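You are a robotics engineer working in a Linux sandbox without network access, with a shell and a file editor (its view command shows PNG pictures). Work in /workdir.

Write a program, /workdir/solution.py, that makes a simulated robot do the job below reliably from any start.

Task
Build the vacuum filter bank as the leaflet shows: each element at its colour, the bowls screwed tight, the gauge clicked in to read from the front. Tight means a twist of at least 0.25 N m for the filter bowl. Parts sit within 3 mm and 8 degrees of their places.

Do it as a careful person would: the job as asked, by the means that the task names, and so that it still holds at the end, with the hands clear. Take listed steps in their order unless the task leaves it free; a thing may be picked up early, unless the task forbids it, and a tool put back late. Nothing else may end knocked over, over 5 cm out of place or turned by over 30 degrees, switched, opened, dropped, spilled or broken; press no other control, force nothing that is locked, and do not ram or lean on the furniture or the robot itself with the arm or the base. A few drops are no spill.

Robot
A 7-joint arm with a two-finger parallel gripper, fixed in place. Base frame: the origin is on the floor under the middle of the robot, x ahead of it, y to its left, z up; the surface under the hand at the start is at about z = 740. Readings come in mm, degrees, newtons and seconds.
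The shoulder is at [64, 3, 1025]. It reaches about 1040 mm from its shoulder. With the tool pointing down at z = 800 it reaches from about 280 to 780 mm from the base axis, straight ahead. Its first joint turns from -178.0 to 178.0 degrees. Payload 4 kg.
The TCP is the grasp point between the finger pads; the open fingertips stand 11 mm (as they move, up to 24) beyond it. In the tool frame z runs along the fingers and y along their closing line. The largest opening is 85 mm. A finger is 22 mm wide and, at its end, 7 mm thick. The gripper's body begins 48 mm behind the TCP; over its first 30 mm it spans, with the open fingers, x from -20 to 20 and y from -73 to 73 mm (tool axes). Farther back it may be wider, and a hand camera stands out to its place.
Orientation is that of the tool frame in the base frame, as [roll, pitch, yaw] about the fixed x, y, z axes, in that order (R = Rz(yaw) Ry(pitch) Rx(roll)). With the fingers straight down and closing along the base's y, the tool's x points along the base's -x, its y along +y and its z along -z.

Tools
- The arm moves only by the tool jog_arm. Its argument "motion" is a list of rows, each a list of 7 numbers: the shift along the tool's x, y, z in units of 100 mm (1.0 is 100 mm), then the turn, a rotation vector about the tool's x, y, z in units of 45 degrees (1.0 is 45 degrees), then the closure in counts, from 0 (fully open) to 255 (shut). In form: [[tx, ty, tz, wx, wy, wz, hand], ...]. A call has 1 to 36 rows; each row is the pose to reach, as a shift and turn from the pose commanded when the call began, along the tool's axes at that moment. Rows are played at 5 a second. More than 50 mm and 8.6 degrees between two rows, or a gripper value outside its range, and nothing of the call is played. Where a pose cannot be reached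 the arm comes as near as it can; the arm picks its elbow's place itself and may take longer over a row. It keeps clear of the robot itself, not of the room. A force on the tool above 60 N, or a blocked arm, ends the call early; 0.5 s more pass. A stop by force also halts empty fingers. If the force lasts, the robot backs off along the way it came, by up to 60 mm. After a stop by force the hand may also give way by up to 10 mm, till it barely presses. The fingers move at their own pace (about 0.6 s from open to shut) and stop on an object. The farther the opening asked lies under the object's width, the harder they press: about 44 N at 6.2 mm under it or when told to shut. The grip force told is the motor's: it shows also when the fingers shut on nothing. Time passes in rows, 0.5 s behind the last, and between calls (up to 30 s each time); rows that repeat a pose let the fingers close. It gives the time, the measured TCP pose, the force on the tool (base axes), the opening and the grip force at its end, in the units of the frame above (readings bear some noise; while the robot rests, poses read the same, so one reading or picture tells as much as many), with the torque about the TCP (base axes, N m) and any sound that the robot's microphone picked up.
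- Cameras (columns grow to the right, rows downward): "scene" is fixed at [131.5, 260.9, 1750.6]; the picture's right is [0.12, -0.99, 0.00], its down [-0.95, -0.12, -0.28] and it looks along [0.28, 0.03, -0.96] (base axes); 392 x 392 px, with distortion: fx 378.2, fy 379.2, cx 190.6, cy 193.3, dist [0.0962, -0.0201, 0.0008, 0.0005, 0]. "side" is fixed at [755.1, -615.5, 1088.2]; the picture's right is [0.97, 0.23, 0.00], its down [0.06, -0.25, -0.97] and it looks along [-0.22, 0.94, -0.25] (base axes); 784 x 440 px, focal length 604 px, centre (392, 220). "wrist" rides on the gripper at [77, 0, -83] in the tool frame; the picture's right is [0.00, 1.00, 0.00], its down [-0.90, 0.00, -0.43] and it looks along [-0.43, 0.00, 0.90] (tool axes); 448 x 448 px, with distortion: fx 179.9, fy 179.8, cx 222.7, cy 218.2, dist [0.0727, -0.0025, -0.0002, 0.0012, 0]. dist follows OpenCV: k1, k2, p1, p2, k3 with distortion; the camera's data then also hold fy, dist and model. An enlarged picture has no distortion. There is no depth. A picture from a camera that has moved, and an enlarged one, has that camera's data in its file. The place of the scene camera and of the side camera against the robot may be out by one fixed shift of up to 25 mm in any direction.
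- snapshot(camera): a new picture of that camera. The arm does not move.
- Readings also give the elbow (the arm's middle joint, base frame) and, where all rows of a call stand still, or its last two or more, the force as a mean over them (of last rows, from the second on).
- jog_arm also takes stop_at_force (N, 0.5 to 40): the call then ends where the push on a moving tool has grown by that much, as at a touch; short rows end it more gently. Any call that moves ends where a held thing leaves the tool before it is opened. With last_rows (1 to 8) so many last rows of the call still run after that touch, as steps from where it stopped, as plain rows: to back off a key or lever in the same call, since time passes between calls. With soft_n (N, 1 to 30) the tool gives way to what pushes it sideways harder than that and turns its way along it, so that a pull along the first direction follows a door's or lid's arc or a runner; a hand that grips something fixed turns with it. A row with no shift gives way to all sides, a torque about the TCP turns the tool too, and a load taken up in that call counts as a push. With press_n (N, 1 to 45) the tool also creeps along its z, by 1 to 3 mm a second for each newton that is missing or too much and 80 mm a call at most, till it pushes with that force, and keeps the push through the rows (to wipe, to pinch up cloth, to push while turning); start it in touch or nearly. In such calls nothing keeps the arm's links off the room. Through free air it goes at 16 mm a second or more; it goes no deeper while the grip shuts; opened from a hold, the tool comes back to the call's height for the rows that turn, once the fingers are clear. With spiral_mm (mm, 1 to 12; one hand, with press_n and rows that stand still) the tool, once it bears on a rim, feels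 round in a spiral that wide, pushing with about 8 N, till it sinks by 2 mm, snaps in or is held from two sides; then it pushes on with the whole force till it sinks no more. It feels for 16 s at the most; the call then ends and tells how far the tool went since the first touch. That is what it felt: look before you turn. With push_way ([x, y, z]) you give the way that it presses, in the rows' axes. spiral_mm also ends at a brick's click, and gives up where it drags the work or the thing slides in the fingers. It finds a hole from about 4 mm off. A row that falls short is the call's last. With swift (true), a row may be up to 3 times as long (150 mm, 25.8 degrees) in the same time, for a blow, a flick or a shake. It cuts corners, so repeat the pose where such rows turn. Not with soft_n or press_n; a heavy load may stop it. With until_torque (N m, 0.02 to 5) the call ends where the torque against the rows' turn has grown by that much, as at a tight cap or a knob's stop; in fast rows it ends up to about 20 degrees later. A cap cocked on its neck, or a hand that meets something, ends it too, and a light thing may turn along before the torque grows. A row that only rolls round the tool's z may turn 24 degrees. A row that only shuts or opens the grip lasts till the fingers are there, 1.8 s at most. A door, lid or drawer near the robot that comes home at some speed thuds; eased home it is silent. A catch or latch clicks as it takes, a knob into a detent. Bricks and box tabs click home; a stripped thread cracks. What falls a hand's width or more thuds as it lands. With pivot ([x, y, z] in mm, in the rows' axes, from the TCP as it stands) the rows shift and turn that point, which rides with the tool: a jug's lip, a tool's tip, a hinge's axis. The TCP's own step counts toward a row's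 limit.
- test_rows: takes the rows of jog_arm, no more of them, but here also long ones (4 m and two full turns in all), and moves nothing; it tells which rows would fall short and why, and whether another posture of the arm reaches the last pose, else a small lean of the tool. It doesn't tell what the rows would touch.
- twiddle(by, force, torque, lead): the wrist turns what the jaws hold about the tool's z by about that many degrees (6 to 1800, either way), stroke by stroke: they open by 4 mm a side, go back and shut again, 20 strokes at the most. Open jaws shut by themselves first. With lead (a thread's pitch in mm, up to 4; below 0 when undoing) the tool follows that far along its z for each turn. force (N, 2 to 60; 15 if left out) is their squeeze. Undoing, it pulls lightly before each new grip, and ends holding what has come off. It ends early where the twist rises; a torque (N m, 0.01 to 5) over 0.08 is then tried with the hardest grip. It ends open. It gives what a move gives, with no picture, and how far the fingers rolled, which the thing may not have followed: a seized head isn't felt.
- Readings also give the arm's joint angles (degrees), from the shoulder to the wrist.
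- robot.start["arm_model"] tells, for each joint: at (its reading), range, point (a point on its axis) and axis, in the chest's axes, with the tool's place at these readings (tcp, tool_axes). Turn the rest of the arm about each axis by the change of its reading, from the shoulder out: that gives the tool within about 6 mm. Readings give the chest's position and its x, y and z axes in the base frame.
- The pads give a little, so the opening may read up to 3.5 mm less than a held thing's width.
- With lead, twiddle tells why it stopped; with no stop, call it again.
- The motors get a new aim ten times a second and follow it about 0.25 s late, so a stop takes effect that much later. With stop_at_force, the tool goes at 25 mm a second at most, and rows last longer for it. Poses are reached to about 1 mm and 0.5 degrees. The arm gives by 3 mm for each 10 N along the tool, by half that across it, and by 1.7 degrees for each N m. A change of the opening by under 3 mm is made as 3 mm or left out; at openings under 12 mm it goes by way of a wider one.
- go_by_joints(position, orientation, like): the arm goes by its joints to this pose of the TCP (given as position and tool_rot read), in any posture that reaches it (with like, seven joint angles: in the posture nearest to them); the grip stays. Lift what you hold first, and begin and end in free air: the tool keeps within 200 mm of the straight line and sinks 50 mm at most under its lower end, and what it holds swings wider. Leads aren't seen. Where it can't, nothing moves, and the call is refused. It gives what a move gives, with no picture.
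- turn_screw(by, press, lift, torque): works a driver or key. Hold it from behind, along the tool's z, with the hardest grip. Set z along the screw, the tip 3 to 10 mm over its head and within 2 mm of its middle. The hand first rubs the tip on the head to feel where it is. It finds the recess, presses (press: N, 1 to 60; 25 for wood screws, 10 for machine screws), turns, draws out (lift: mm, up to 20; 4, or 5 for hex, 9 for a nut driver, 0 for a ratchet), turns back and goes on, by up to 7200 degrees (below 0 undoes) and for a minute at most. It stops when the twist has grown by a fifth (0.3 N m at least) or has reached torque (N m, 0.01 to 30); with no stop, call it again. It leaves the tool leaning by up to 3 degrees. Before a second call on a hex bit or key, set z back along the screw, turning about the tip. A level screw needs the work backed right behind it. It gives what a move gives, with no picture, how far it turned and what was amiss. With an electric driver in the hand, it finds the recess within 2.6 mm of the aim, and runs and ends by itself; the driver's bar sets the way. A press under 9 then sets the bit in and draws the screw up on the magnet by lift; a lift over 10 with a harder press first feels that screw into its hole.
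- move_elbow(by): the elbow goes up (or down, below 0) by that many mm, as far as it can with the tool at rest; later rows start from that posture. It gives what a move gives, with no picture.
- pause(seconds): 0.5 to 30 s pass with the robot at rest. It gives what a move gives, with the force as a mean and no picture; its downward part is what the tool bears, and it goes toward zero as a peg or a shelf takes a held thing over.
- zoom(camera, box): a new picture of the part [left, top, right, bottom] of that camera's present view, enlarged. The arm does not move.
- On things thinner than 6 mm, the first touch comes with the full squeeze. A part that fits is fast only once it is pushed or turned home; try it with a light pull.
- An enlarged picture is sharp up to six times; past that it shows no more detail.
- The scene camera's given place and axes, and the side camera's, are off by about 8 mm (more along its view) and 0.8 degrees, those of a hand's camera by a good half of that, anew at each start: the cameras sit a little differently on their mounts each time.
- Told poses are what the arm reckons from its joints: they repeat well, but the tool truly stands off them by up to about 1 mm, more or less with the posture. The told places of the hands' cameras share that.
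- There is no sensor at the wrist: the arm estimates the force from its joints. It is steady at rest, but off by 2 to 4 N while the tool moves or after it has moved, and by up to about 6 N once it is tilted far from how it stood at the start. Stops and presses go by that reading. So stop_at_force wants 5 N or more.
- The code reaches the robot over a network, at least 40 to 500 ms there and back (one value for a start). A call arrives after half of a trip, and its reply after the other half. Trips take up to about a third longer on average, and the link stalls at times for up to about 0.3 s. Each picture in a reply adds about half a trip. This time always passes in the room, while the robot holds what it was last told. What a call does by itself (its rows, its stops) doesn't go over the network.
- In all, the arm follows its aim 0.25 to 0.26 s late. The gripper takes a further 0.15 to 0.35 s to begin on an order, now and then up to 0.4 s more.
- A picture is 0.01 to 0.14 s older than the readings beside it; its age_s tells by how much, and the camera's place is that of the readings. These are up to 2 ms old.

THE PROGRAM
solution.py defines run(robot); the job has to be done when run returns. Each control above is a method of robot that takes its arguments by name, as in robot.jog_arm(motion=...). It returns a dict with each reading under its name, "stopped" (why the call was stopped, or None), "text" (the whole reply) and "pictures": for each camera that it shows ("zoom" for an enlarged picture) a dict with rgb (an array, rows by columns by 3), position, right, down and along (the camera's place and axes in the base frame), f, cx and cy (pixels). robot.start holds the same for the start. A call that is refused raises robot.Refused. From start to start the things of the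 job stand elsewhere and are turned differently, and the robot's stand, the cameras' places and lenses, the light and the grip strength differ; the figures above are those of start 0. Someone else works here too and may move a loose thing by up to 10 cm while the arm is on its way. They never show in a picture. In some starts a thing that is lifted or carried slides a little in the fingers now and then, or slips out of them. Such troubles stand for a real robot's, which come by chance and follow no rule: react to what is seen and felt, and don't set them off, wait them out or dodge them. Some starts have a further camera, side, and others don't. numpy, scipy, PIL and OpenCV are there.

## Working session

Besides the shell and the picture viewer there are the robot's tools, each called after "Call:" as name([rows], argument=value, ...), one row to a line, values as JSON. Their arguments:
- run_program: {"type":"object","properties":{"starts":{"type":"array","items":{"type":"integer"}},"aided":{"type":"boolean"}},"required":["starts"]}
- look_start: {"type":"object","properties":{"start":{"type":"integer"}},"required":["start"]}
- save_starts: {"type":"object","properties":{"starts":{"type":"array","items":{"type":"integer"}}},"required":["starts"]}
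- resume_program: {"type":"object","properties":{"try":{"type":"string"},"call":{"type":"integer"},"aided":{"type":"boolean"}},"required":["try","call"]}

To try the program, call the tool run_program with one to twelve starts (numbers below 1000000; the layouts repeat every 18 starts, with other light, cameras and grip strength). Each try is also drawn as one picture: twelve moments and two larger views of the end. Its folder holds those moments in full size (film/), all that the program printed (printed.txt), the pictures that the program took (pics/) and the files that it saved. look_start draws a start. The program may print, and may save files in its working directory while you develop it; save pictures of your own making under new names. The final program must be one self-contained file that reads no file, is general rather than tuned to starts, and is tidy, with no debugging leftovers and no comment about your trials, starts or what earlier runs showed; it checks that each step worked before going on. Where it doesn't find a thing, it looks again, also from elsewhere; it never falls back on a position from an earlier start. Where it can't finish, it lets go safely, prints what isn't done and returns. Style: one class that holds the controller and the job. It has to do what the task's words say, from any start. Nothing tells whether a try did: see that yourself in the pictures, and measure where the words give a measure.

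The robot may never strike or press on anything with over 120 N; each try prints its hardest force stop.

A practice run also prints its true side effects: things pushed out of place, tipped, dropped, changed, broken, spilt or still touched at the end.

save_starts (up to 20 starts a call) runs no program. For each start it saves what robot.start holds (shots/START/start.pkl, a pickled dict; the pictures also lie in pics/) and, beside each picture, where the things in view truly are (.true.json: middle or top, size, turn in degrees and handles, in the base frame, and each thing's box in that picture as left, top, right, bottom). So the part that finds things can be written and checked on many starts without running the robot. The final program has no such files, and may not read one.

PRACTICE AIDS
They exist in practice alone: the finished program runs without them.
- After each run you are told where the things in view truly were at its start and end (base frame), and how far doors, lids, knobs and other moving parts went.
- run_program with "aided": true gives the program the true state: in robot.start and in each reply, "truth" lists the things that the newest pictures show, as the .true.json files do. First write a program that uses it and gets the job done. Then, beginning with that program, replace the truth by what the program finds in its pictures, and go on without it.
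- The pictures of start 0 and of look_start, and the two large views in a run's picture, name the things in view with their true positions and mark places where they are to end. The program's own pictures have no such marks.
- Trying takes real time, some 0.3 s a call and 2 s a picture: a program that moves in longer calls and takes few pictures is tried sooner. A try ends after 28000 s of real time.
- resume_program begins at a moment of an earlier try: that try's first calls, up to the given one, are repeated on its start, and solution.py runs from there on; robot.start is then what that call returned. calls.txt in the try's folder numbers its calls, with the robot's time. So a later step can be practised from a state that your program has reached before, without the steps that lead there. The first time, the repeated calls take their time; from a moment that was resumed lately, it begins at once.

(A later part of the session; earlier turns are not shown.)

```bash
cd /workdir; cat > solution.py <<'E'
import numpy as np
def run(robot):
    r=robot.zoom(camera='side', box=[400,90,640,320])
    print(r['text']); print({k:v for k,v in r['pictures']['zoom'].items() if k!='rgb'}, r['pictures']['zoom']['rgb'].shape)
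    r=robot.zoom(camera='scene', box=[45,0,240,165])
    print({k:v for k,v in r['pictures']['zoom'].items() if k!='rgb'}, r['pictures']['zoom']['rgb'].shape)
    r=robot.zoom(camera='scene', box=[45,20,145,120])
    r=robot.zoom(camera='scene', box=[130,0,230,100])
    r=robot.zoom(camera='scene', box=[75,70,175,170])
    r=robot.zoom(camera='scene', box=[140,40,240,140])
    r=robot.zoom(camera='side', box=[290,230,450,340])
    r=robot.zoom(camera='side', box=[400,270,630,430])
    r=robot.zoom(camera='side', box=[165,190,355,280])
    print({k:v for k,v in r['pictures']['zoom'].items() if k!='rgb'}, r['pictures']['zoom']['rgb'].shape)
    r=robot.zoom(camera='wrist', box=[270,120,430,280])
    print({k:v for k,v in r['pictures']['zoom'].items() if k!='rgb'}, r['pictures']['zoom']['rgb'].shape)
    r=robot.jog_arm(motion=[[0,0,0,0,0,0,0]])
    print({k:v for k,v in r.items() if k!='pictures'}, list(r['pictures']))
    r=robot.test_rows(motion=[[0,0,1,0,0,0,0],[-5,0,1,0,0,0,0]])
    print({k:v for k,v in r.items() if k!='pictures'}, list(r['pictures']))
    print([a for a in dir(robot) if not a.startswith('_')])
E
```

```text
(no output)
```

Call:
run_program(starts=[0])

```text
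start 0: the program ran to its end; ended at 4 s after 12 calls; force stops 0; side effects: none; picture: runs/002_start0/film.png
truly, at the start (base frame, mm): filter manifold middle [506.0, 237.0, 770.0], turned -49.0 degrees; seal ring middle [161.0, 450.0, 760.0], turned 135.0 degrees; core tube middle [108.0, 366.0, 765.0], turned -77.0 degrees; white filter element middle [408.0, 395.0, 769.0], turned -43.0 degrees; seal ring middle [221.0, 390.0, 760.0], turned 135.0 degrees; core tube middle [292.0, 401.0, 773.0], turned -47.0 degrees; yellow filter element middle [251.0, 578.0, 769.0], turned 135.0 degrees; seal ring middle [281.0, 330.0, 760.0], turned 135.0 degrees; core tube middle [419.0, 134.0, 765.0], turned -105.0 degrees; green filter element middle [324.0, 494.0, 769.0], turned 135.0 degrees; filter bowl middle [684.0, 98.0, 782.0], turned 135.0 degrees; filter bowl middle [734.0, 31.0, 773.0], turned 38.0 degrees; filter bowl middle [810.0, -43.0, 773.0], turned -131.0 degrees; vacuum gauge middle [670.0, -37.0, 768.0], turned -45.0 degrees; parts board middle [706.0, -1.0, 751.0], turned -45.0 degrees
truly, at the end (base frame, mm): filter manifold middle [506.0, 237.0, 770.0], turned -49.0 degrees; seal ring middle [161.0, 450.0, 760.0], turned 135.0 degrees; core tube middle [108.0, 366.0, 765.0], turned -77.0 degrees; white filter element middle [408.0, 395.0, 769.0], turned -43.0 degrees; seal ring middle [221.0, 390.0, 760.0], turned 135.0 degrees; core tube middle [292.0, 401.0, 773.0], turned -47.0 degrees; yellow filter element middle [251.0, 578.0, 769.0], turned 135.0 degrees; seal ring middle [281.0, 330.0, 760.0], turned 135.0 degrees; core tube middle [419.0, 134.0, 765.0], turned -105.0 degrees; green filter element middle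 [324.0, 494.0, 769.0], turned 135.0 degrees; filter bowl middle [684.0, 98.0, 782.0], turned 135.0 degrees; filter bowl middle [734.0, 31.0, 773.0], turned 38.0 degrees; filter bowl middle [810.0, -43.0, 773.0], turned -131.0 degrees; vacuum gauge middle [670.0, -37.0, 768.0], turned -45.0 degrees; parts board middle [706.0, -1.0, 751.0], turned -45.0 degrees
1.91 times; it has an f, cx and cy of its own
{'position': array([ 755.1, -615.5, 1088.2]), 'right': array([0.9728, 0.2316, 0.    ]), 'down': array([ 0.0589, -0.2474, -0.9671]), 'along': array([-0.224 ,  0.9408, -0.2543]), 'f': 1156.3, 'cx': 147.1, 'cy': 248.7, 'age_s': 0.02} (440, 784, 3)
{'position': array([ 131.5,  260.9, 1750.6]), 'right': array([ 0.1244, -0.9922,  0.    ]), 'down': array([-0.9526, -0.1194, -0.2799]), 'along': array([ 0.2777,  0.0348, -0.96  ]), 'f': 768.0, 'cx': 291.7, 'cy': 402.4, 'age_s': 0.021} (392, 392, 3)
{'position': array([ 755.1, -615.5, 1088.2]), 'right': array([0.9728, 0.2316, 0.    ]), 'down': array([ 0.0589, -0.2474, -0.9671]), 'along': array([-0.224 ,  0.9408, -0.2543]), 'f': 2494.1, 'cx': 936.7, 'cy': 158.1, 'age_s': 0.021} (440, 784, 3)
{'position': array([ 382.9,  -17.3, 1137.7]), 'right': array([-0.0022,  1.    ,  0.0011]), 'down': array([0.9024, 0.0016, 0.4308]), 'along': array([ 0.4308,  0.002 , -0.9024]), 'f': 514.1, 'cx': -115.1, 'cy': 273.6, 'age_s': 0.043} (448, 448, 3)
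{'stopped': None, 'text': "time: 3.7\nposition: [459.9, -17.1, 1054.6]\ntool_rot: [-180.0, 0.1, 180.0]\nforce: [0.0, 0.0, 0.0]\nmean force: [-0.03, -0.15, -0.02]\nft_torque: [0.01, -0.01, 0.0]\ngripper_width: 85.2\ngripper_force: 0.0\njoint angles: [124.4, -44.0, 80.8, 91.7, 43.5, 95.0, 137.8]\nelbow: [231.0, -230.9, 1331.7]\njoints allow a turn about the tool's z of: [360.0, -50.0]\nchest position: [0.0, -0.1, 1024.8]\nchest axes: [[1.0, 0.0, 0.0], [0.0, 1.0, 0.0], [0.0, 0.0, 1.0]]", 'time': 3.7, 'position': [459.9, -17.1, 1054.6], 'tool_rot': [-180.0, 0.1, 180.0], 'force': [0.0, 0.0, 0.0], 'mean force': [-0.03, -0.15, -0.02], 'ft_torque': [0.01, -0.01, 0.0], 'gripper_width': 85.2, 'gripper_force': 0.0, 'joint angles': [124.4, -44.0, 80.8, 91.7, 43.5, 95.0, 137.8], 'elbow': [231.0, -230.9, 1331.7], "joints allow a turn about the tool's z of": [360.0, -50.0], 'chest position': [0.0, -0.1, 1024.8], 'chest axes': [[1.0, 0.0, 0.0], [0.0, 1.0, 0.0], [0.0, 0.0, 1.0]]} []
{'stopped': None, 'text': 'would fall short: row 2 (row 2: joint 7 at its end (1 is at the shoulder); short by 208.0 mm and 0.0 degrees; no clear posture reaches the last pose from here)', 'would fall short': 'row 2 (row 2: joint 7 at its end (1 is at the shoulder); short by 208.0 mm and 0.0 degrees; no clear posture reaches the last pose from here)'} []
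['Refused', 'start']
```

```bash
cd /workdir; ls -R runs | head -70; cat runs/002_start0/calls.txt; head -c 600 runs/002_start0/printed.txt
```

```text
runs:
002_start0

runs/002_start0:
calls.txt
film
film.png
pics
printed.txt
solution.py

runs/002_start0/film:
00_0s.png
01_0s.png
02_0s.png
03_0s.png
04_0s.png
05_0s.png
06_4s.png
07_4s.png
08_4s.png
09_4s.png
10_4s.png
11_4s.png

runs/002_start0/pics:
000_scene.json
000_scene.png
000_side.json
000_side.png
000_wrist.json
000_wrist.png
001_zoom.json
001_zoom.png
002_zoom.json
002_zoom.png
003_zoom.json
003_zoom.png
004_zoom.json
004_zoom.png
005_zoom.json
005_zoom.png
006_zoom.json
006_zoom.png
007_zoom.json
007_zoom.png
008_zoom.json
008_zoom.png
009_zoom.json
009_zoom.png
010_zoom.json
010_zoom.png
1 0.1 s zoom
2 0.4 s zoom
3 0.7 s zoom
4 1.0 s zoom
5 1.3 s zoom
6 1.6 s zoom
7 1.9 s zoom
8 2.1 s zoom
9 2.5 s zoom
10 2.7 s zoom
11 3.7 s jog_arm
12 3.9 s test_rows
1.91 times; it has an f, cx and cy of its own
{'position': array([ 755.1, -615.5, 1088.2]), 'right': array([0.9728, 0.2316, 0.    ]), 'down': array([ 0.0589, -0.2474, -0.9671]), 'along': array([-0.224 ,  0.9408, -0.2543]), 'f': 1156.3, 'cx': 147.1, 'cy': 248.7, 'age_s': 0.02} (440, 784, 3)
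{'position': array([ 131.5,  260.9, 1750.6]), 'right': array([ 0.1244, -0.9922,  0.    ]), 'down': array([-0.9526, -0.1194, -0.2799]), 'along': array([ 0.2777,  0.0348, -0.96  ]), 'f': 768.0, 'cx': 291.7, 'cy': 402.4, 'age_s': 0.021} (392, 392, 3)
{'position': array([ 755.1, -615.5, 1088.2]), 'right': array(
```

```bash
cd /workdir; cat > mont.py <<'E'
import sys
from PIL import Image
def mont(out, files, cols, scale=1.0):
    ims=[Image.open(f).convert('RGB') for f in files]
    ims=[i.resize((int(i.width*scale),int(i.height*scale)),Image.LANCZOS) for i in ims]
    w=max(i.width for i in ims);h=max(i.height for i in ims)
    rows=(len(ims)+cols-1)//cols
    W=Image.new('RGB',(w*cols,h*rows))
    for k,i in enumerate(ims): W.paste(i,(w*(k%cols),h*(k//cols)))
    W.save(out)
if __name__=='__main__':
    mont(sys.argv[1],sys.argv[4:],int(sys.argv[2]),float(sys.argv[3]))
E
P=runs/002_start0/pics; python3 mont.py v/a.png 2 1.6 $P/00[3-6]_zoom.png;  python3 mont.py v/b.png 2 1 $P/00[1789]_zoom.png
```

```text
(no output)
```

View /workdir/v/a.png

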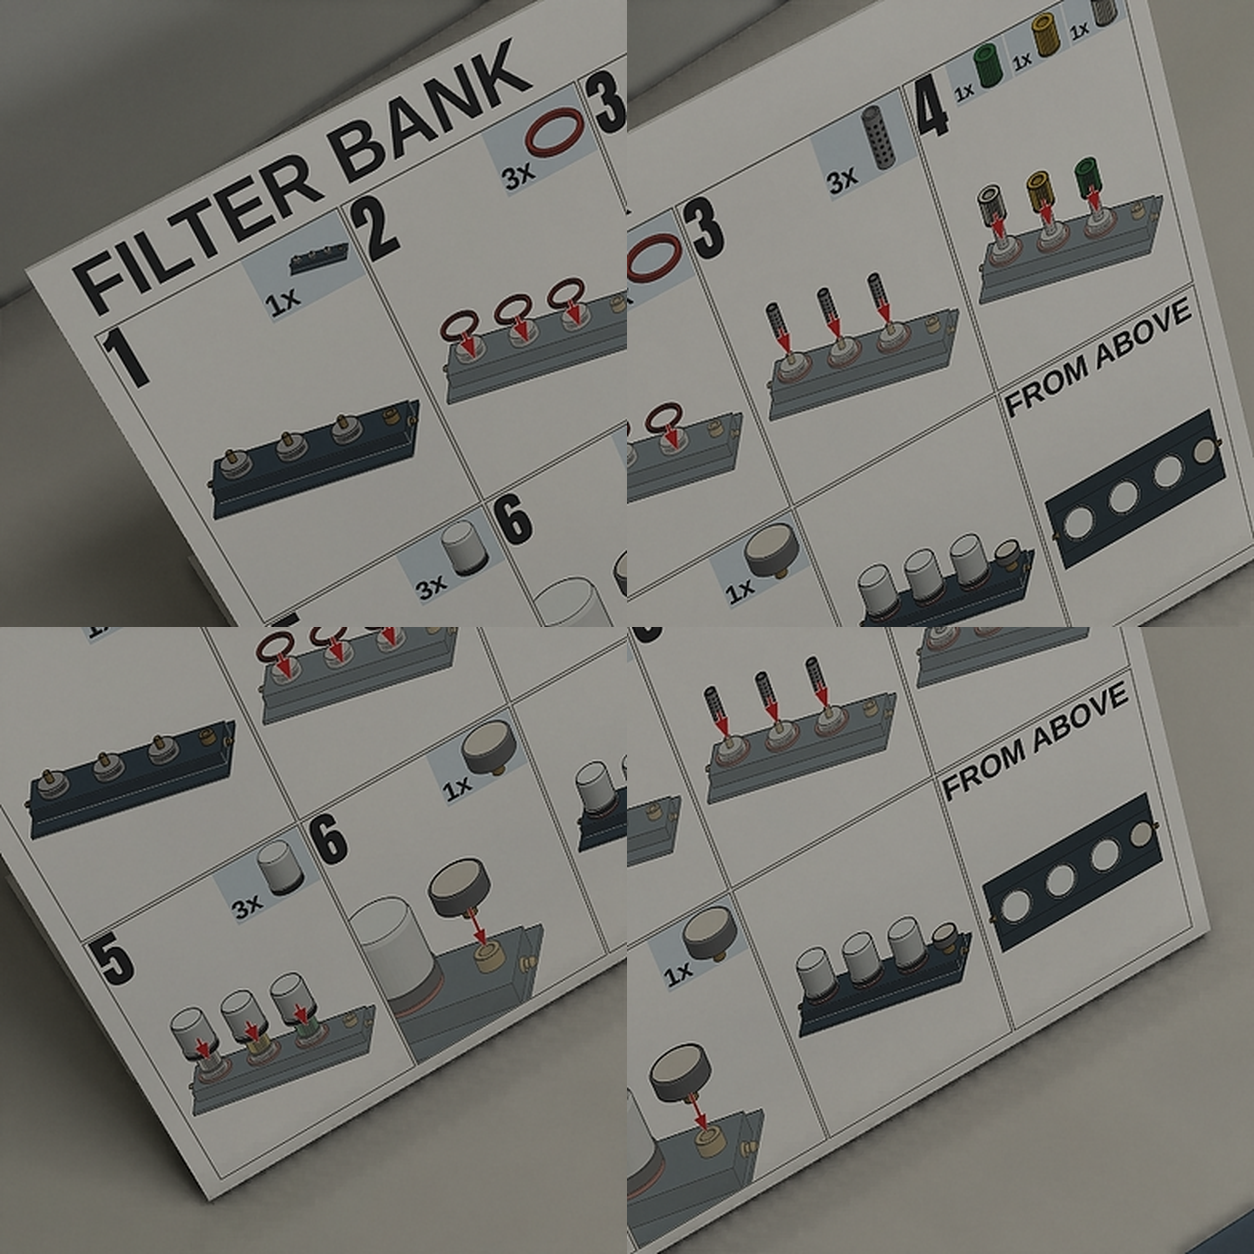

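View /workdir/v/b.png

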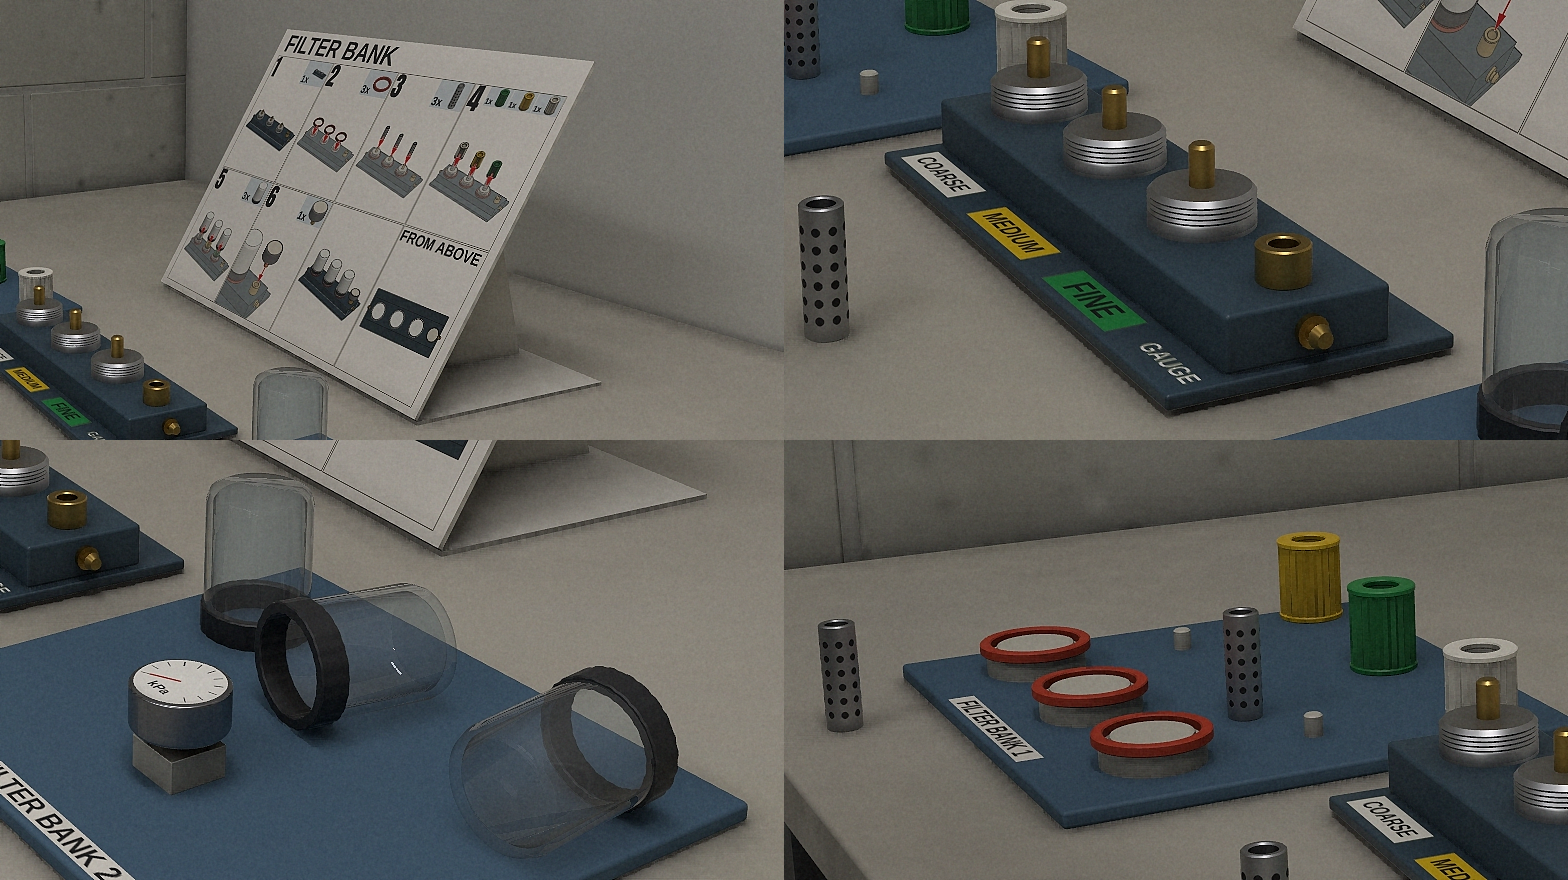

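View /workdir/runs/002_start0/film.png

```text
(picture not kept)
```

```bash
cd /workdir; python3 -c "
from PIL import Image
import json
W=Image.new('RGB',(260*6,260*3))
for s in range(18):
    t=json.load(open(f'shots/{s}/pics/000_scene.true.json'))
    b=[th['box'] for th in t['things'] if th['name']=='filter manifold']
    if not b: continue
    b=b[0]; cx=(b[0]+b[2])//2; cy=(b[1]+b[3])//2
    W.paste(Image.open(f'shots/{s}/pics/000_scene.png').crop((cx-60,cy-60,cx+60,cy+60)).resize((260,260),Image.BICUBIC),(260*(s%6),260*(s//6)))
W.save('v/a.png')
"
```

```text
(no output)
```

View /workdir/v/a.png

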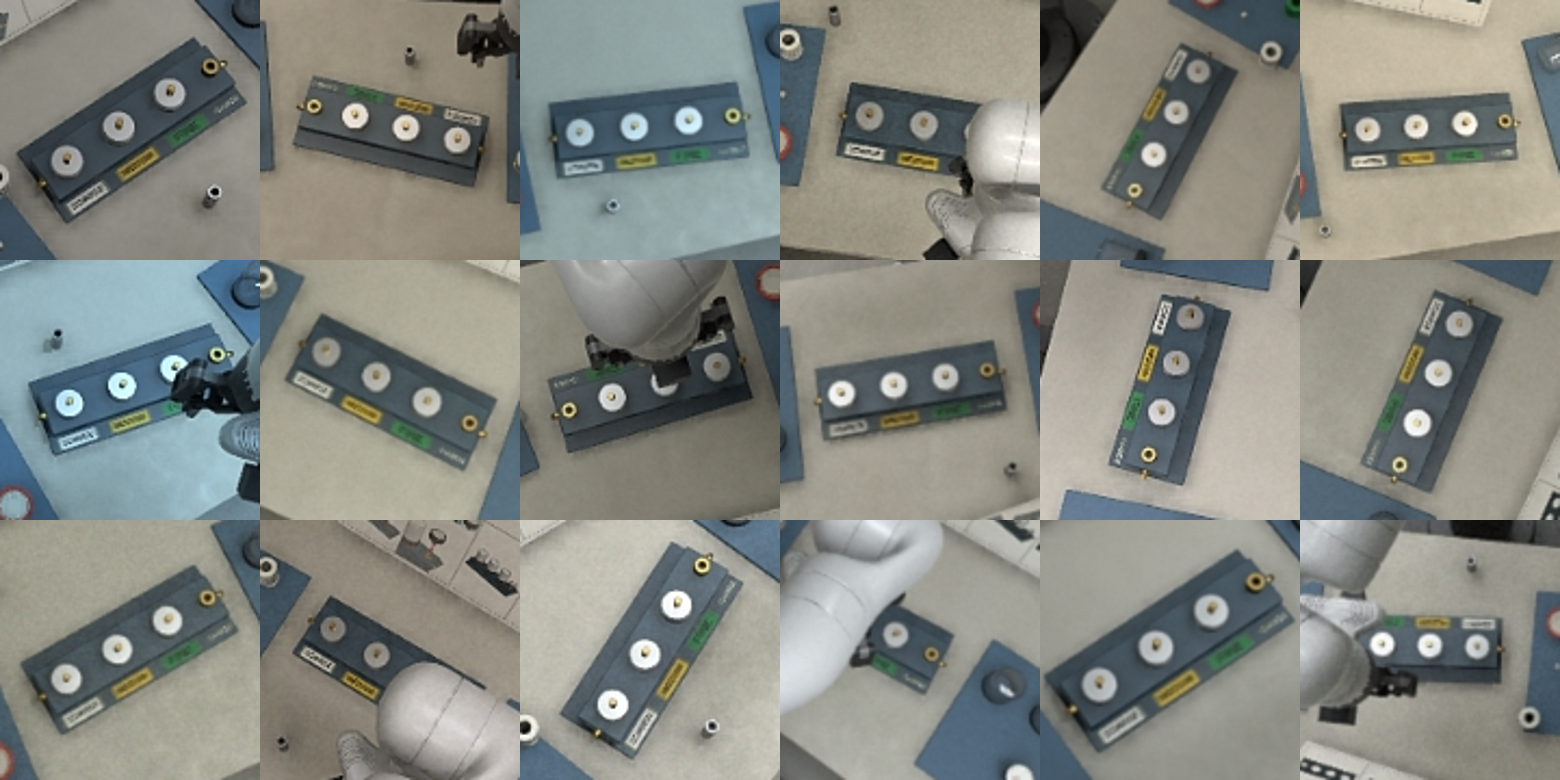

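Call:
save_starts(starts=[18,19,20,21,22,23,24,25,26,27,28,29,30,31,32,33,34,35])

```text
shots/18: start.pkl, pics/000_scene.true.json, pics/000_wrist.true.json, pics/000_side.true.json
shots/19: start.pkl, pics/000_scene.true.json, pics/000_wrist.true.json, pics/000_side.true.json
shots/20: start.pkl, pics/000_scene.true.json, pics/000_wrist.true.json, pics/000_side.true.json
shots/21: start.pkl, pics/000_scene.true.json, pics/000_wrist.true.json, pics/000_side.true.json
shots/22: start.pkl, pics/000_scene.true.json, pics/000_wrist.true.json, pics/000_side.true.json
shots/23: start.pkl, pics/000_scene.true.json, pics/000_wrist.true.json, pics/000_side.true.json
shots/24: start.pkl, pics/000_scene.true.json, pics/000_wrist.true.json, pics/000_side.true.json
shots/25: start.pkl, pics/000_scene.true.json, pics/000_wrist.true.json, pics/000_side.true.json
shots/26: start.pkl, pics/000_scene.true.json, pics/000_wrist.true.json, pics/000_side.true.json
shots/27: start.pkl, pics/000_scene.true.json, pics/000_wrist.true.json, pics/000_side.true.json
shots/28: start.pkl, pics/000_scene.true.json, pics/000_wrist.true.json, pics/000_side.true.json
shots/29: start.pkl, pics/000_scene.true.json, pics/000_wrist.true.json, pics/000_side.true.json
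shots/30: start.pkl, pics/000_scene.true.json, pics/000_wrist.true.json, pics/000_side.true.json
shots/31: start.pkl, pics/000_scene.true.json, pics/000_wrist.true.json, pics/000_side.true.json
shots/32: start.pkl, pics/000_scene.true.json, pics/000_wrist.true.json, pics/000_side.true.json
shots/33: start.pkl, pics/000_scene.true.json, pics/000_wrist.true.json, pics/000_side.true.json
shots/34: start.pkl, pics/000_scene.true.json, pics/000_wrist.true.json, pics/000_side.true.json
shots/35: start.pkl, pics/000_scene.true.json, pics/000_wrist.true.json, pics/000_side.true.json
```

```bash
cd /workdir; cat > truth.py <<'E'
import json,pickle
def things(s):
    seen={}
    for c in ['scene','wrist','side']:
        try: t=json.load(open(f'/workdir/shots/{s}/pics/000_{c}.true.json'))
        except FileNotFoundError: continue
        for th in t['things']:
            seen[(th['name'],tuple(th['centre']))]=th
    return [seen[k] for k in sorted(seen)]
def start(s): return pickle.load(open(f'/workdir/shots/{s}/start.pkl','rb'))
E
python3 -c "
from truth import *
for s in range(18):
    a={(t['name'],tuple(t['centre']),t['yaw'],t['tilt']) for t in things(s) if t['name'] not in ('leaflet','parts board')}
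    b={(t['name'],tuple(t['centre']),t['yaw'],t['tilt']) for t in things(s+18) if t['name'] not in ('leaflet','parts board')}
    A,B=start(s),start(s+18)
    print(s,len(a),len(b),len(a&b),A['position'],B['position'],list(B['pictures']),A['pictures']['scene']['position'],B['pictures']['scene']['position'], A['pictures']['wrist']['f'],B['pictures']['wrist']['f'],B['pictures']['scene']['f'], B['pictures']['wrist']['rgb'].shape, B['pictures']['scene']['rgb'].shape)
"
```

```text
0 14 14 14 [459.9, -17.1, 1054.6] [479.8, 254.7, 1037.5] ['scene', 'wrist', 'side'] [ 131.5  260.9 1750.6] [ 254.8   90.3 1784.6] 179.9 179.9 325.3 (448, 448, 3) (392, 392, 3)
1 14 14 14 [447.2, -28.8, 1032.7] [427.7, 169.2, 1026.2] ['scene', 'wrist', 'side'] [ 715.5 -128.5 1811.5] [ 226.  -372.2 1783.6] 179.9 179.9 379.1 (448, 448, 3) (392, 392, 3)
2 14 14 14 [57.0, 456.0, 990.7] [418.4, 192.1, 1093.0] ['scene', 'wrist', 'side'] [ 171.3  296.5 1819.9] [  92.4   57.  2126.4] 179.9 179.9 421.6 (448, 448, 3) (392, 392, 3)
3 14 14 14 [440.9, 129.9, 1063.2] [125.4, 430.4, 999.5] ['scene', 'wrist', 'side'] [ 233.8   30.3 2127.2] [ 321.6  243.5 1825.3] 179.9 179.9 374.6 (448, 448, 3) (392, 392, 3)
4 14 14 14 [26.0, 458.6, 1016.4] [171.3, 474.9, 1017.0] ['scene', 'wrist', 'side'] [ 606.1  385.5 1796.8] [ 297.2  125.6 1777.2] 179.9 179.9 341.6 (448, 448, 3) (392, 392, 3)
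5 14 14 14 [457.0, 93.5, 1098.1] [85.6, 366.5, 1090.0] ['scene', 'wrist', 'side'] [ 143.3  311.5 1825.1] [  20.4  459.6 1786.1] 179.9 179.9 352.1 (448, 448, 3) (392, 392, 3)
6 14 14 14 [383.0, 200.5, 1077.7] [498.3, 173.2, 1026.5] ['scene', 'wrist', 'side'] [ 153.9  358.  1781.1] [ 188.2   64.8 2130.4] 179.9 179.9 434.3 (448, 448, 3) (392, 392, 3)
7 14 14 14 [127.1, 441.9, 997.6] [476.6, 261.2, 1013.7] ['scene', 'wrist', 'side'] [ 398.1  105.7 1800.3] [ 241.5   62.8 1763. ] 179.9 179.9 360.2 (448, 448, 3) (392, 392, 3)
8 14 14 12 [469.2, 48.8, 1054.2] [277.2, 367.2, 1045.7] ['scene', 'wrist', 'side'] [ 570.8   41.2 1822.1] [ 207.4  -26.2 1790.4] 179.9 179.9 345.1 (448, 448, 3) (392, 392, 3)
9 14 14 12 [266.3, -325.9, 1076.4] [466.2, 247.0, 1082.3] ['scene', 'wrist', 'side'] [ 684.2 -180.6 1773.3] [ 151.1 -372.4 1759. ] 179.9 179.9 381.6 (448, 448, 3) (392, 392, 3)
10 14 14 14 [448.3, 104.2, 1047.0] [436.0, -323.9, 1056.8] ['scene', 'wrist', 'side'] [ 507.4 -410.5 1743.7] [ 227.3  199.  1741.4] 179.9 179.9 394.3 (448, 448, 3) (392, 392, 3)
11 14 14 14 [451.6, 301.8, 993.1] [540.3, -59.8, 1013.5] ['scene', 'wrist', 'side'] [ 525.4  -45.8 1808.3] [ 832.6  256.5 2076.8] 179.9 179.9 493.1 (448, 448, 3) (392, 392, 3)
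12 14 14 14 [44.0, 473.2, 998.3] [58.3, 371.6, 1079.1] ['scene', 'wrist', 'side'] [ 154.5  295.9 1770.1] [ 303.6  167.1 1790.9] 179.9 179.9 330.9 (448, 448, 3) (392, 392, 3)
13 14 14 14 [435.5, 240.5, 993.3] [146.8, 405.0, 1050.7] ['scene', 'wrist', 'side'] [ 334.9  183.1 1783.9] [ 402.2  130.1 1774.1] 179.9 179.9 386.0 (448, 448, 3) (392, 392, 3)
14 14 14 13 [540.8, 46.3, 1005.9] [245.1, 388.7, 1042.8] ['scene', 'wrist', 'side'] [ 182.5  354.8 1765.8] [ 544.2  100.  1797.7] 179.9 179.9 321.1 (448, 448, 3) (392, 392, 3)
15 14 14 14 [338.4, 312.1, 990.8] [65.7, 425.7, 1042.0] ['scene', 'wrist', 'side'] [ 258.4  136.3 1836.8] [ 317.1   51.3 1817.4] 179.9 179.9 355.6 (448, 448, 3) (392, 392, 3)
16 14 14 14 [303.1, -321.1, 1075.4] [429.5, -277.4, 1015.3] ['scene', 'wrist', 'side'] [ 243.3  146.9 1769.1] [ 728.2 -170.  1797.4] 179.9 179.9 351.8 (448, 448, 3) (392, 392, 3)
17 14 14 13 [538.0, -78.4, 1024.9] [418.2, -189.2, 1077.5] ['scene', 'wrist', 'side'] [ 614.3   89.7 1859.3] [ 669.   201.1 1832.5] 179.9 179.9 302.0 (448, 448, 3) (392, 392, 3)
```

```bash
cd /workdir; cat > base.py <<'E'
import math, pickle, time
import numpy as np
import cv2
from scipy.spatial.transform import Rotation as Rot

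def rotz(deg): return Rot.from_euler('z',deg,degrees=True).as_matrix()
def down(yaw, lean=0.0):
    """tool pointing down; camera (tool +x) lies toward azimuth yaw; lean>0 lifts the camera side"""
    return rotz(yaw) @ np.diag([1.0,-1.0,-1.0]) @ Rot.from_euler('y',lean,degrees=True).as_matrix()

class Arm:
    def __init__(s, robot):
        s.r=robot; s.grip=0; s.note(robot.start); s.shots=[]
    def note(s,rep):
        s.last=rep
        if 'position' in rep:
            s.p=np.array(rep['position'],float); s.R=Rot.from_euler('xyz',rep['tool_rot'],degrees=True).as_matrix()
            s.q=rep['joint angles']
        return rep
    def rows(s,p,R,step=30.0,turn=8.0,grip=None):
        d=s.R.T@(np.asarray(p,float)-s.p); w=Rot.from_matrix(s.R.T@R).as_rotvec(degrees=True)
        n=max(1,int(math.ceil(max(np.linalg.norm(d)/step,np.linalg.norm(w)/turn))))
        g=s.grip if grip is None else grip
        return n,[[*(d*k/n/100),*(w*k/n/45),g] for k in range(1,n+1)]
    def move(s,p,R=None,step=30.0,turn=8.0,grip=None,fix=True,**kw):
        R=s.R if R is None else R
        if grip is not None: s.grip=grip
        while True:
            n,rows=s.rows(p,R,step,turn)
            rep=s.note(s.r.jog_arm(motion=[[float(v) for v in r] for r in rows[:36]],**kw))
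            if n<=36 or rep['stopped']: break
        if fix and not rep['stopped'] and np.linalg.norm(s.p-p)>0.3:
            n,rows=s.rows(p,R,step,turn)
            rep=s.note(s.r.jog_arm(motion=[[float(v) for v in r] for r in rows[:36]],**kw))
        return rep
    def hand(s,counts,n=1):
        s.grip=counts
        return s.note(s.r.jog_arm(motion=[[0,0,0,0,0,0,counts]]*n))
    def brief(s,tag=''):
        r=s.last
        extra=[l for l in r['text'].split('\n') if l.split(':')[0] not in ('time','position','tool_rot','force','ft_torque','gripper_width','gripper_force','joint angles','elbow','chest position','chest axes','mean force',"joints allow a turn about the tool's z of",'truth')]
        print(tag,'t',r.get('time'),'p',r.get('position'),'rot',r.get('tool_rot'),'F',r.get('force'),'T',r.get('ft_torque'),'w',r.get('gripper_width'),r.get('gripper_force'),'q',[round(v) for v in s.q],r['stopped'] or '',extra or '')
    def zoom_at(s,P,size,tag=''):
        c=s.p+s.R@np.array([77,0,-83.]); v=s.R.T@(np.asarray(P,float)-c)
        z=v@[-0.43,0,0.903]; x=v[1]/z; y=v@[-0.903,0,-0.43]/z
        k=1+0.0727*(x*x+y*y)
        u,w=222.7+179.9*x*k,218.2+179.9*y*k; h=max(38,size/2/z*180)
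        box=[int(max(0,u-h)),int(max(0,w-h)),int(min(448,u+h)),int(min(448,w+h))]
        rep=s.r.zoom(camera='wrist',box=box); pic=rep['pictures']['zoom']
        s.shots.append(dict(tag=tag,pic=pic,p=s.p.copy(),R=s.R.copy(),truth=rep.get('truth'),P=np.array(P),box=box))
        return rep
    def snap(s,cam,tag=''):
        rep=s.r.snapshot(camera=cam); pic=rep['pictures'][cam]
        s.shots.append(dict(tag=tag,pic=pic,p=s.p.copy(),R=s.R.copy(),truth=rep.get('truth')))
        return rep
    def save(s): pickle.dump(s.shots,open('shots.pkl','wb'))
E
cat > exp1.py <<'E'
def run(robot):
    a=Arm(robot)
    T=robot.start['truth']; print(type(T)); print(str(T)[:1500])
    things=T if isinstance(T,list) else sum([v for v in T.values()],[])
    def find(n): return [np.array(t['centre']) for t in things if t['name']==n]
    M=find('filter manifold')[0]
    for yaw in (180,135,90,225):
        a.move([M[0],M[1],880],down(yaw)); a.brief('man%d'%yaw)
        a.snap('wrist','man'); a.zoom_at([M[0],M[1],790],120,'man')
    a.move([M[0],M[1]-100,850],down(180)); a.zoom_at([M[0],M[1]-115,790],80,'sock')
    for n in ('vacuum gauge','filter bowl','seal ring','core tube','green filter element','white filter element'):
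        P=find(n)[0]
        a.move([a.p[0],a.p[1],880]); a.move([P[0],P[1],880],down(180)); a.brief(n)
        a.zoom_at(P,100,n)
        a.move([P[0]+20,P[1],845]); a.zoom_at(P,90,n)
    a.move([a.p[0],a.p[1],900])
    for g in (0,50,100,150,200,230,255):
        a.hand(g); a.brief('g%d'%g)
        if g in(0,150,255): a.snap('wrist','g')
    a.save()
E
cat base.py exp1.py > solution.py
```

```text
(no output)
```

Call:
run_program(starts=[10], aided=true)

```text
start 10: the program ran to its end; ended at 80 s after 78 calls; force stops 0; side effects: none; picture: runs/004_start10/film.png
truly, at the start (base frame, mm): filter manifold middle [447.0, -92.0, 770.0], turned -95.0 degrees; seal ring middle [382.0, 305.0, 760.0], turned 90.0 degrees; core tube middle [330.0, 304.0, 773.0], turned 171.0 degrees; white filter element middle [512.0, 167.0, 769.0], turned 44.0 degrees; seal ring middle [382.0, 220.0, 760.0], turned 90.0 degrees; core tube middle [456.0, 220.0, 773.0], turned 90.0 degrees; yellow filter element middle [531.0, 340.0, 769.0], turned 50.0 degrees; seal ring middle [382.0, 135.0, 760.0], turned 90.0 degrees; core tube middle [630.0, 66.0, 765.0], turned 76.0 degrees; green filter element middle [528.0, 220.0, 769.0], turned 90.0 degrees; filter bowl middle [503.0, -315.0, 782.0], turned 90.0 degrees; filter bowl middle [503.0, -400.0, 782.0], turned 90.0 degrees; filter bowl middle [503.0, -485.0, 782.0], turned 90.0 degrees; vacuum gauge middle [398.0, -400.0, 768.0], turned -90.0 degrees; parts board middle [448.0, 220.0, 750.0], turned -90.0 degrees; leaflet middle [783.0, -86.0, 873.0], turned -87.0 degrees
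truly, at the end (base frame, mm): filter manifold middle [447.0, -92.0, 770.0], turned -95.0 degrees; seal ring middle [382.0, 305.0, 760.0], turned 90.0 degrees; core tube middle [330.0, 304.0, 773.0], turned 171.0 degrees; white filter element middle [512.0, 167.0, 769.0], turned 44.0 degrees; seal ring middle [382.0, 220.0, 760.0], turned 90.0 degrees; core tube middle [456.0, 220.0, 773.0], turned 90.0 degrees; yellow filter element middle [531.0, 340.0, 769.0], turned 50.0 degrees; seal ring middle [382.0, 135.0, 760.0], turned 90.0 degrees; core tube middle [630.0, 66.0, 765.0], turned 76.0 degrees; green filter element middle [528.0, 220.0, 769.0], turned 90.0 degrees; filter bowl middle [503.0, -315.0, 782.0], turned 90.0 degrees; filter bowl middle [503.0, -400.0, 782.0], turned 90.0 degrees; filter bowl middle [503.0, -485.0, 782.0], turned 90.0 degrees; vacuum gauge middle [398.0, -400.0, 768.0], turned -90.0 degrees; parts board middle [448.0, 220.0, 750.0], turned -90.0 degrees; leaflet middle [783.0, -86.0, 873.0], turned -87.0 degrees
 T [-0.19, -0.08, 0.07] w 85.1 0.1 q [-59, 52, -79, 108, 55, 71, 95]  
man90 t 10.5 p [447.0, -91.2, 879.8] rot [179.9, 0.0, 90.2] F [1.5, -0.6, 1.7] T [0.23, 0.11, -0.01] w 85.1 0.1 q [-56, 44, -70, 109, 48, 63, 57]  
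man225 t 16.1 p [446.6, -92.8, 880.7] rot [-179.9, -0.1, -135.1] F [1.7, 1.8, -0.7] T [-0.2, 0.28, 0.14] w 85.1 0.1 q [-59, 66, -94, 108, 66, 86, 176]  
vacuum gauge t 25.5 p [396.9, -396.3, 881.0] rot [-179.8, -0.1, 179.6] F [1.7, -1.8, -0.7] T [0.33, 0.26, 0.07] w 85.1 0.1 q [-80, 89, -117, 84, 92, 118, 175]  ['out of reach, approached as far as the arm can: row 1 (row 1: joint 6, 7 at its end (1 is at the shoulder); short by 4.0 mm and 1.0 degrees)']
filter bowl t 33.3 p [503.0, -314.3, 880.2] rot [-180.0, 0.3, -179.7] F [3.2, 0.4, 0.9] T [0.03, 0.37, -0.06] w 85.1 0.1 q [-68, 78, -100, 79, 80, 101, 167]  
seal ring t 43.9 p [381.5, 303.8, 879.6] rot [180.0, -0.1, 179.9] F [2.0, -2.3, 2.4] T [0.56, 0.32, 0.09] w 85.1 0.1 q [1, 65, -89, 100, 65, 85, 80]  
core tube t 51.3 p [330.3, 304.2, 880.3] rot [-179.9, -0.3, 179.8] F [2.6, -0.2, -0.6] T [0.14, 0.44, -0.11] w 85.1 0.0 q [3, 63, -90, 106, 63, 83, 72]  
green filter element t 58.2 p [528.3, 219.7, 880.6] rot [180.0, 0.3, -179.7] F [0.9, 0.7, 0.4] T [-0.05, 0.1, -0.1] w 85.1 0.0 q [-10, 69, -89, 85, 70, 91, 106]  
white filter element t 65.3 p [512.6, 167.0, 880.2] rot [-179.9, 0.1, 179.9] F [0.9, -0.6, 1.2] T [0.17, 0.16, -0.14] w 85.1 0.0 q [-18, 68, -91, 92, 69, 90, 106]  
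g0 t 70.9 p [532.2, 165.8, 900.1] rot [-179.9, 0.4, 179.9] F [2.3, -1.8, 1.1] T [0.3, 0.32, 0.14] w 85.1 0.1 q [-18, 68, -91, 87, 68, 92, 110]  
g50 t 72.6 p [532.2, 165.8, 900.2] rot [-179.9, 0.4, 179.9] F [2.3, -1.9, 1.3] T [0.32, 0.32, 0.14] w 68.4 0.1 q [-18, 68, -91, 87, 68, 92, 110]  
g100 t 73.7 p [532.2, 165.8, 900.2] rot [-179.9, 0.4, 179.9] F [2.3, -1.7, 1.0] T [0.29, 0.32, 0.13] w 52.4 0.0 q [-18, 68, -91, 87, 68, 92, 110]  
g150 t 75.0 p [532.2, 165.8, 900.2] rot [-179.9, 0.4, 179.9] F [2.3, -1.9, 1.0] T [0.32, 0.32, 0.13] w 35.3 0.1 q [-18, 68, -91, 87, 68, 92, 110]  
g200 t 76.9 p [532.2, 165.8, 900.2] rot [-179.9, 0.4, 179.9] F [2.4, -1.7, 1.1] T [0.29, 0.33, 0.14] w 18.2 0.0 q [-18, 68, -91, 87, 68, 92, 110]  
g230 t 78.2 p [532.2, 165.8, 900.2] rot [-179.9, 0.4, 179.9] F [2.2, -1.9, 1.2] T [0.31, 0.31, 0.14] w 8.4 0.1 q [-18, 68, -91, 87, 68, 92, 110]  
g255 t 79.5 p [532.2, 165.8, 900.2] rot [-179.9, 0.4, 179.9] F [2.3, -1.7, 1.2] T [0.29, 0.32, 0.14] w 0.0 24.0 q [-18, 68, -91, 87, 68, 92, 110]
```

```bash
cd /workdir; head -c 900 runs/004_start10/printed.txt; echo; ls runs/004_start10 runs/004_start10/pics | tr '\n' ' '; P=runs/004_start10/pics; python3 mont.py v/a.png 4 0.9 $(ls $P/*.png | grep -v 000_ | head -12);  python3 mont.py v/b.png 4 0.9 $(ls $P/*.png | grep -v 000_ | tail -12)
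```

```text
<class 'list'>
[{'name': 'filter manifold', 'centre': [447.0, -92.0, 770.0], 'size': [292.0, 112.0, 61.0], 'yaw': -95.0, 'tilt': 0, 'foot_top_z': [740.0, 801.0]}, {'name': 'seal ring', 'centre': [382.0, 305.0, 760.0], 'size': [52.0, 52.0, 5.0], 'yaw': 90.0, 'tilt': 0, 'foot_top_z': [758.0, 763.0]}, {'name': 'core tube', 'centre': [330.0, 304.0, 773.0], 'size': [16.0, 16.0, 50.0], 'yaw': 171.0, 'tilt': 0, 'foot_top_z': [748.0, 798.0]}, {'name': 'white filter element', 'centre': [512.0, 167.0, 769.0], 'size': [33.0, 33.0, 42.0], 'yaw': 44.0, 'tilt': 0, 'foot_top_z': [748.0, 790.0]}, {'name': 'seal ring', 'centre': [382.0, 220.0, 760.0], 'size': [52.0, 52.0, 5.0], 'yaw': 90.0, 'tilt': 0, 'foot_top_z': [758.0, 763.0]}, {'name': 'core tube', 'centre': [456.0, 220.0, 773.0], 'size': [16.0, 16.0, 50.0], 'yaw': 90.0, 'tilt': 0, 'foot_top_z': [748.0, 798.0]}, {'name': 'yellow filter element', 'ce
runs/004_start10: calls.txt film film.png pics printed.txt shots.pkl solution.py  runs/004_start10/pics: 000_scene.json 000_scene.png 000_side.json 000_side.png 000_wrist.json 000_wrist.png 003_wrist.json 003_wrist.png 004_zoom.json 004_zoom.png 008_wrist.json 008_wrist.png 009_zoom.json 009_zoom.png 012_wrist.json 012_wrist.png 013_zoom.json 013_zoom.png 017_wrist.json 017_wrist.png 018_zoom.json 018_zoom.png 021_zoom.json 021_zoom.png 027_zoom.json 027_zoom.png 031_zoom.json 031_zoom.png 037_zoom.json 037_zoom.png 040_zoom.json 040_zoom.png 047_zoom.json 047_zoom.png 050_zoom.json 050_zoom.png 056_zoom.json 056_zoom.png 059_zoom.json 059_zoom.png 064_zoom.json 064_zoom.png 068_zoom.json 068_zoom.png 073_zoom.json 073_zoom.png 077_zoom.json 077_zoom.png 081_wrist.json 081_wrist.png 086_wrist.json 086_wrist.png 091_wrist.json 091_wrist.png 
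```

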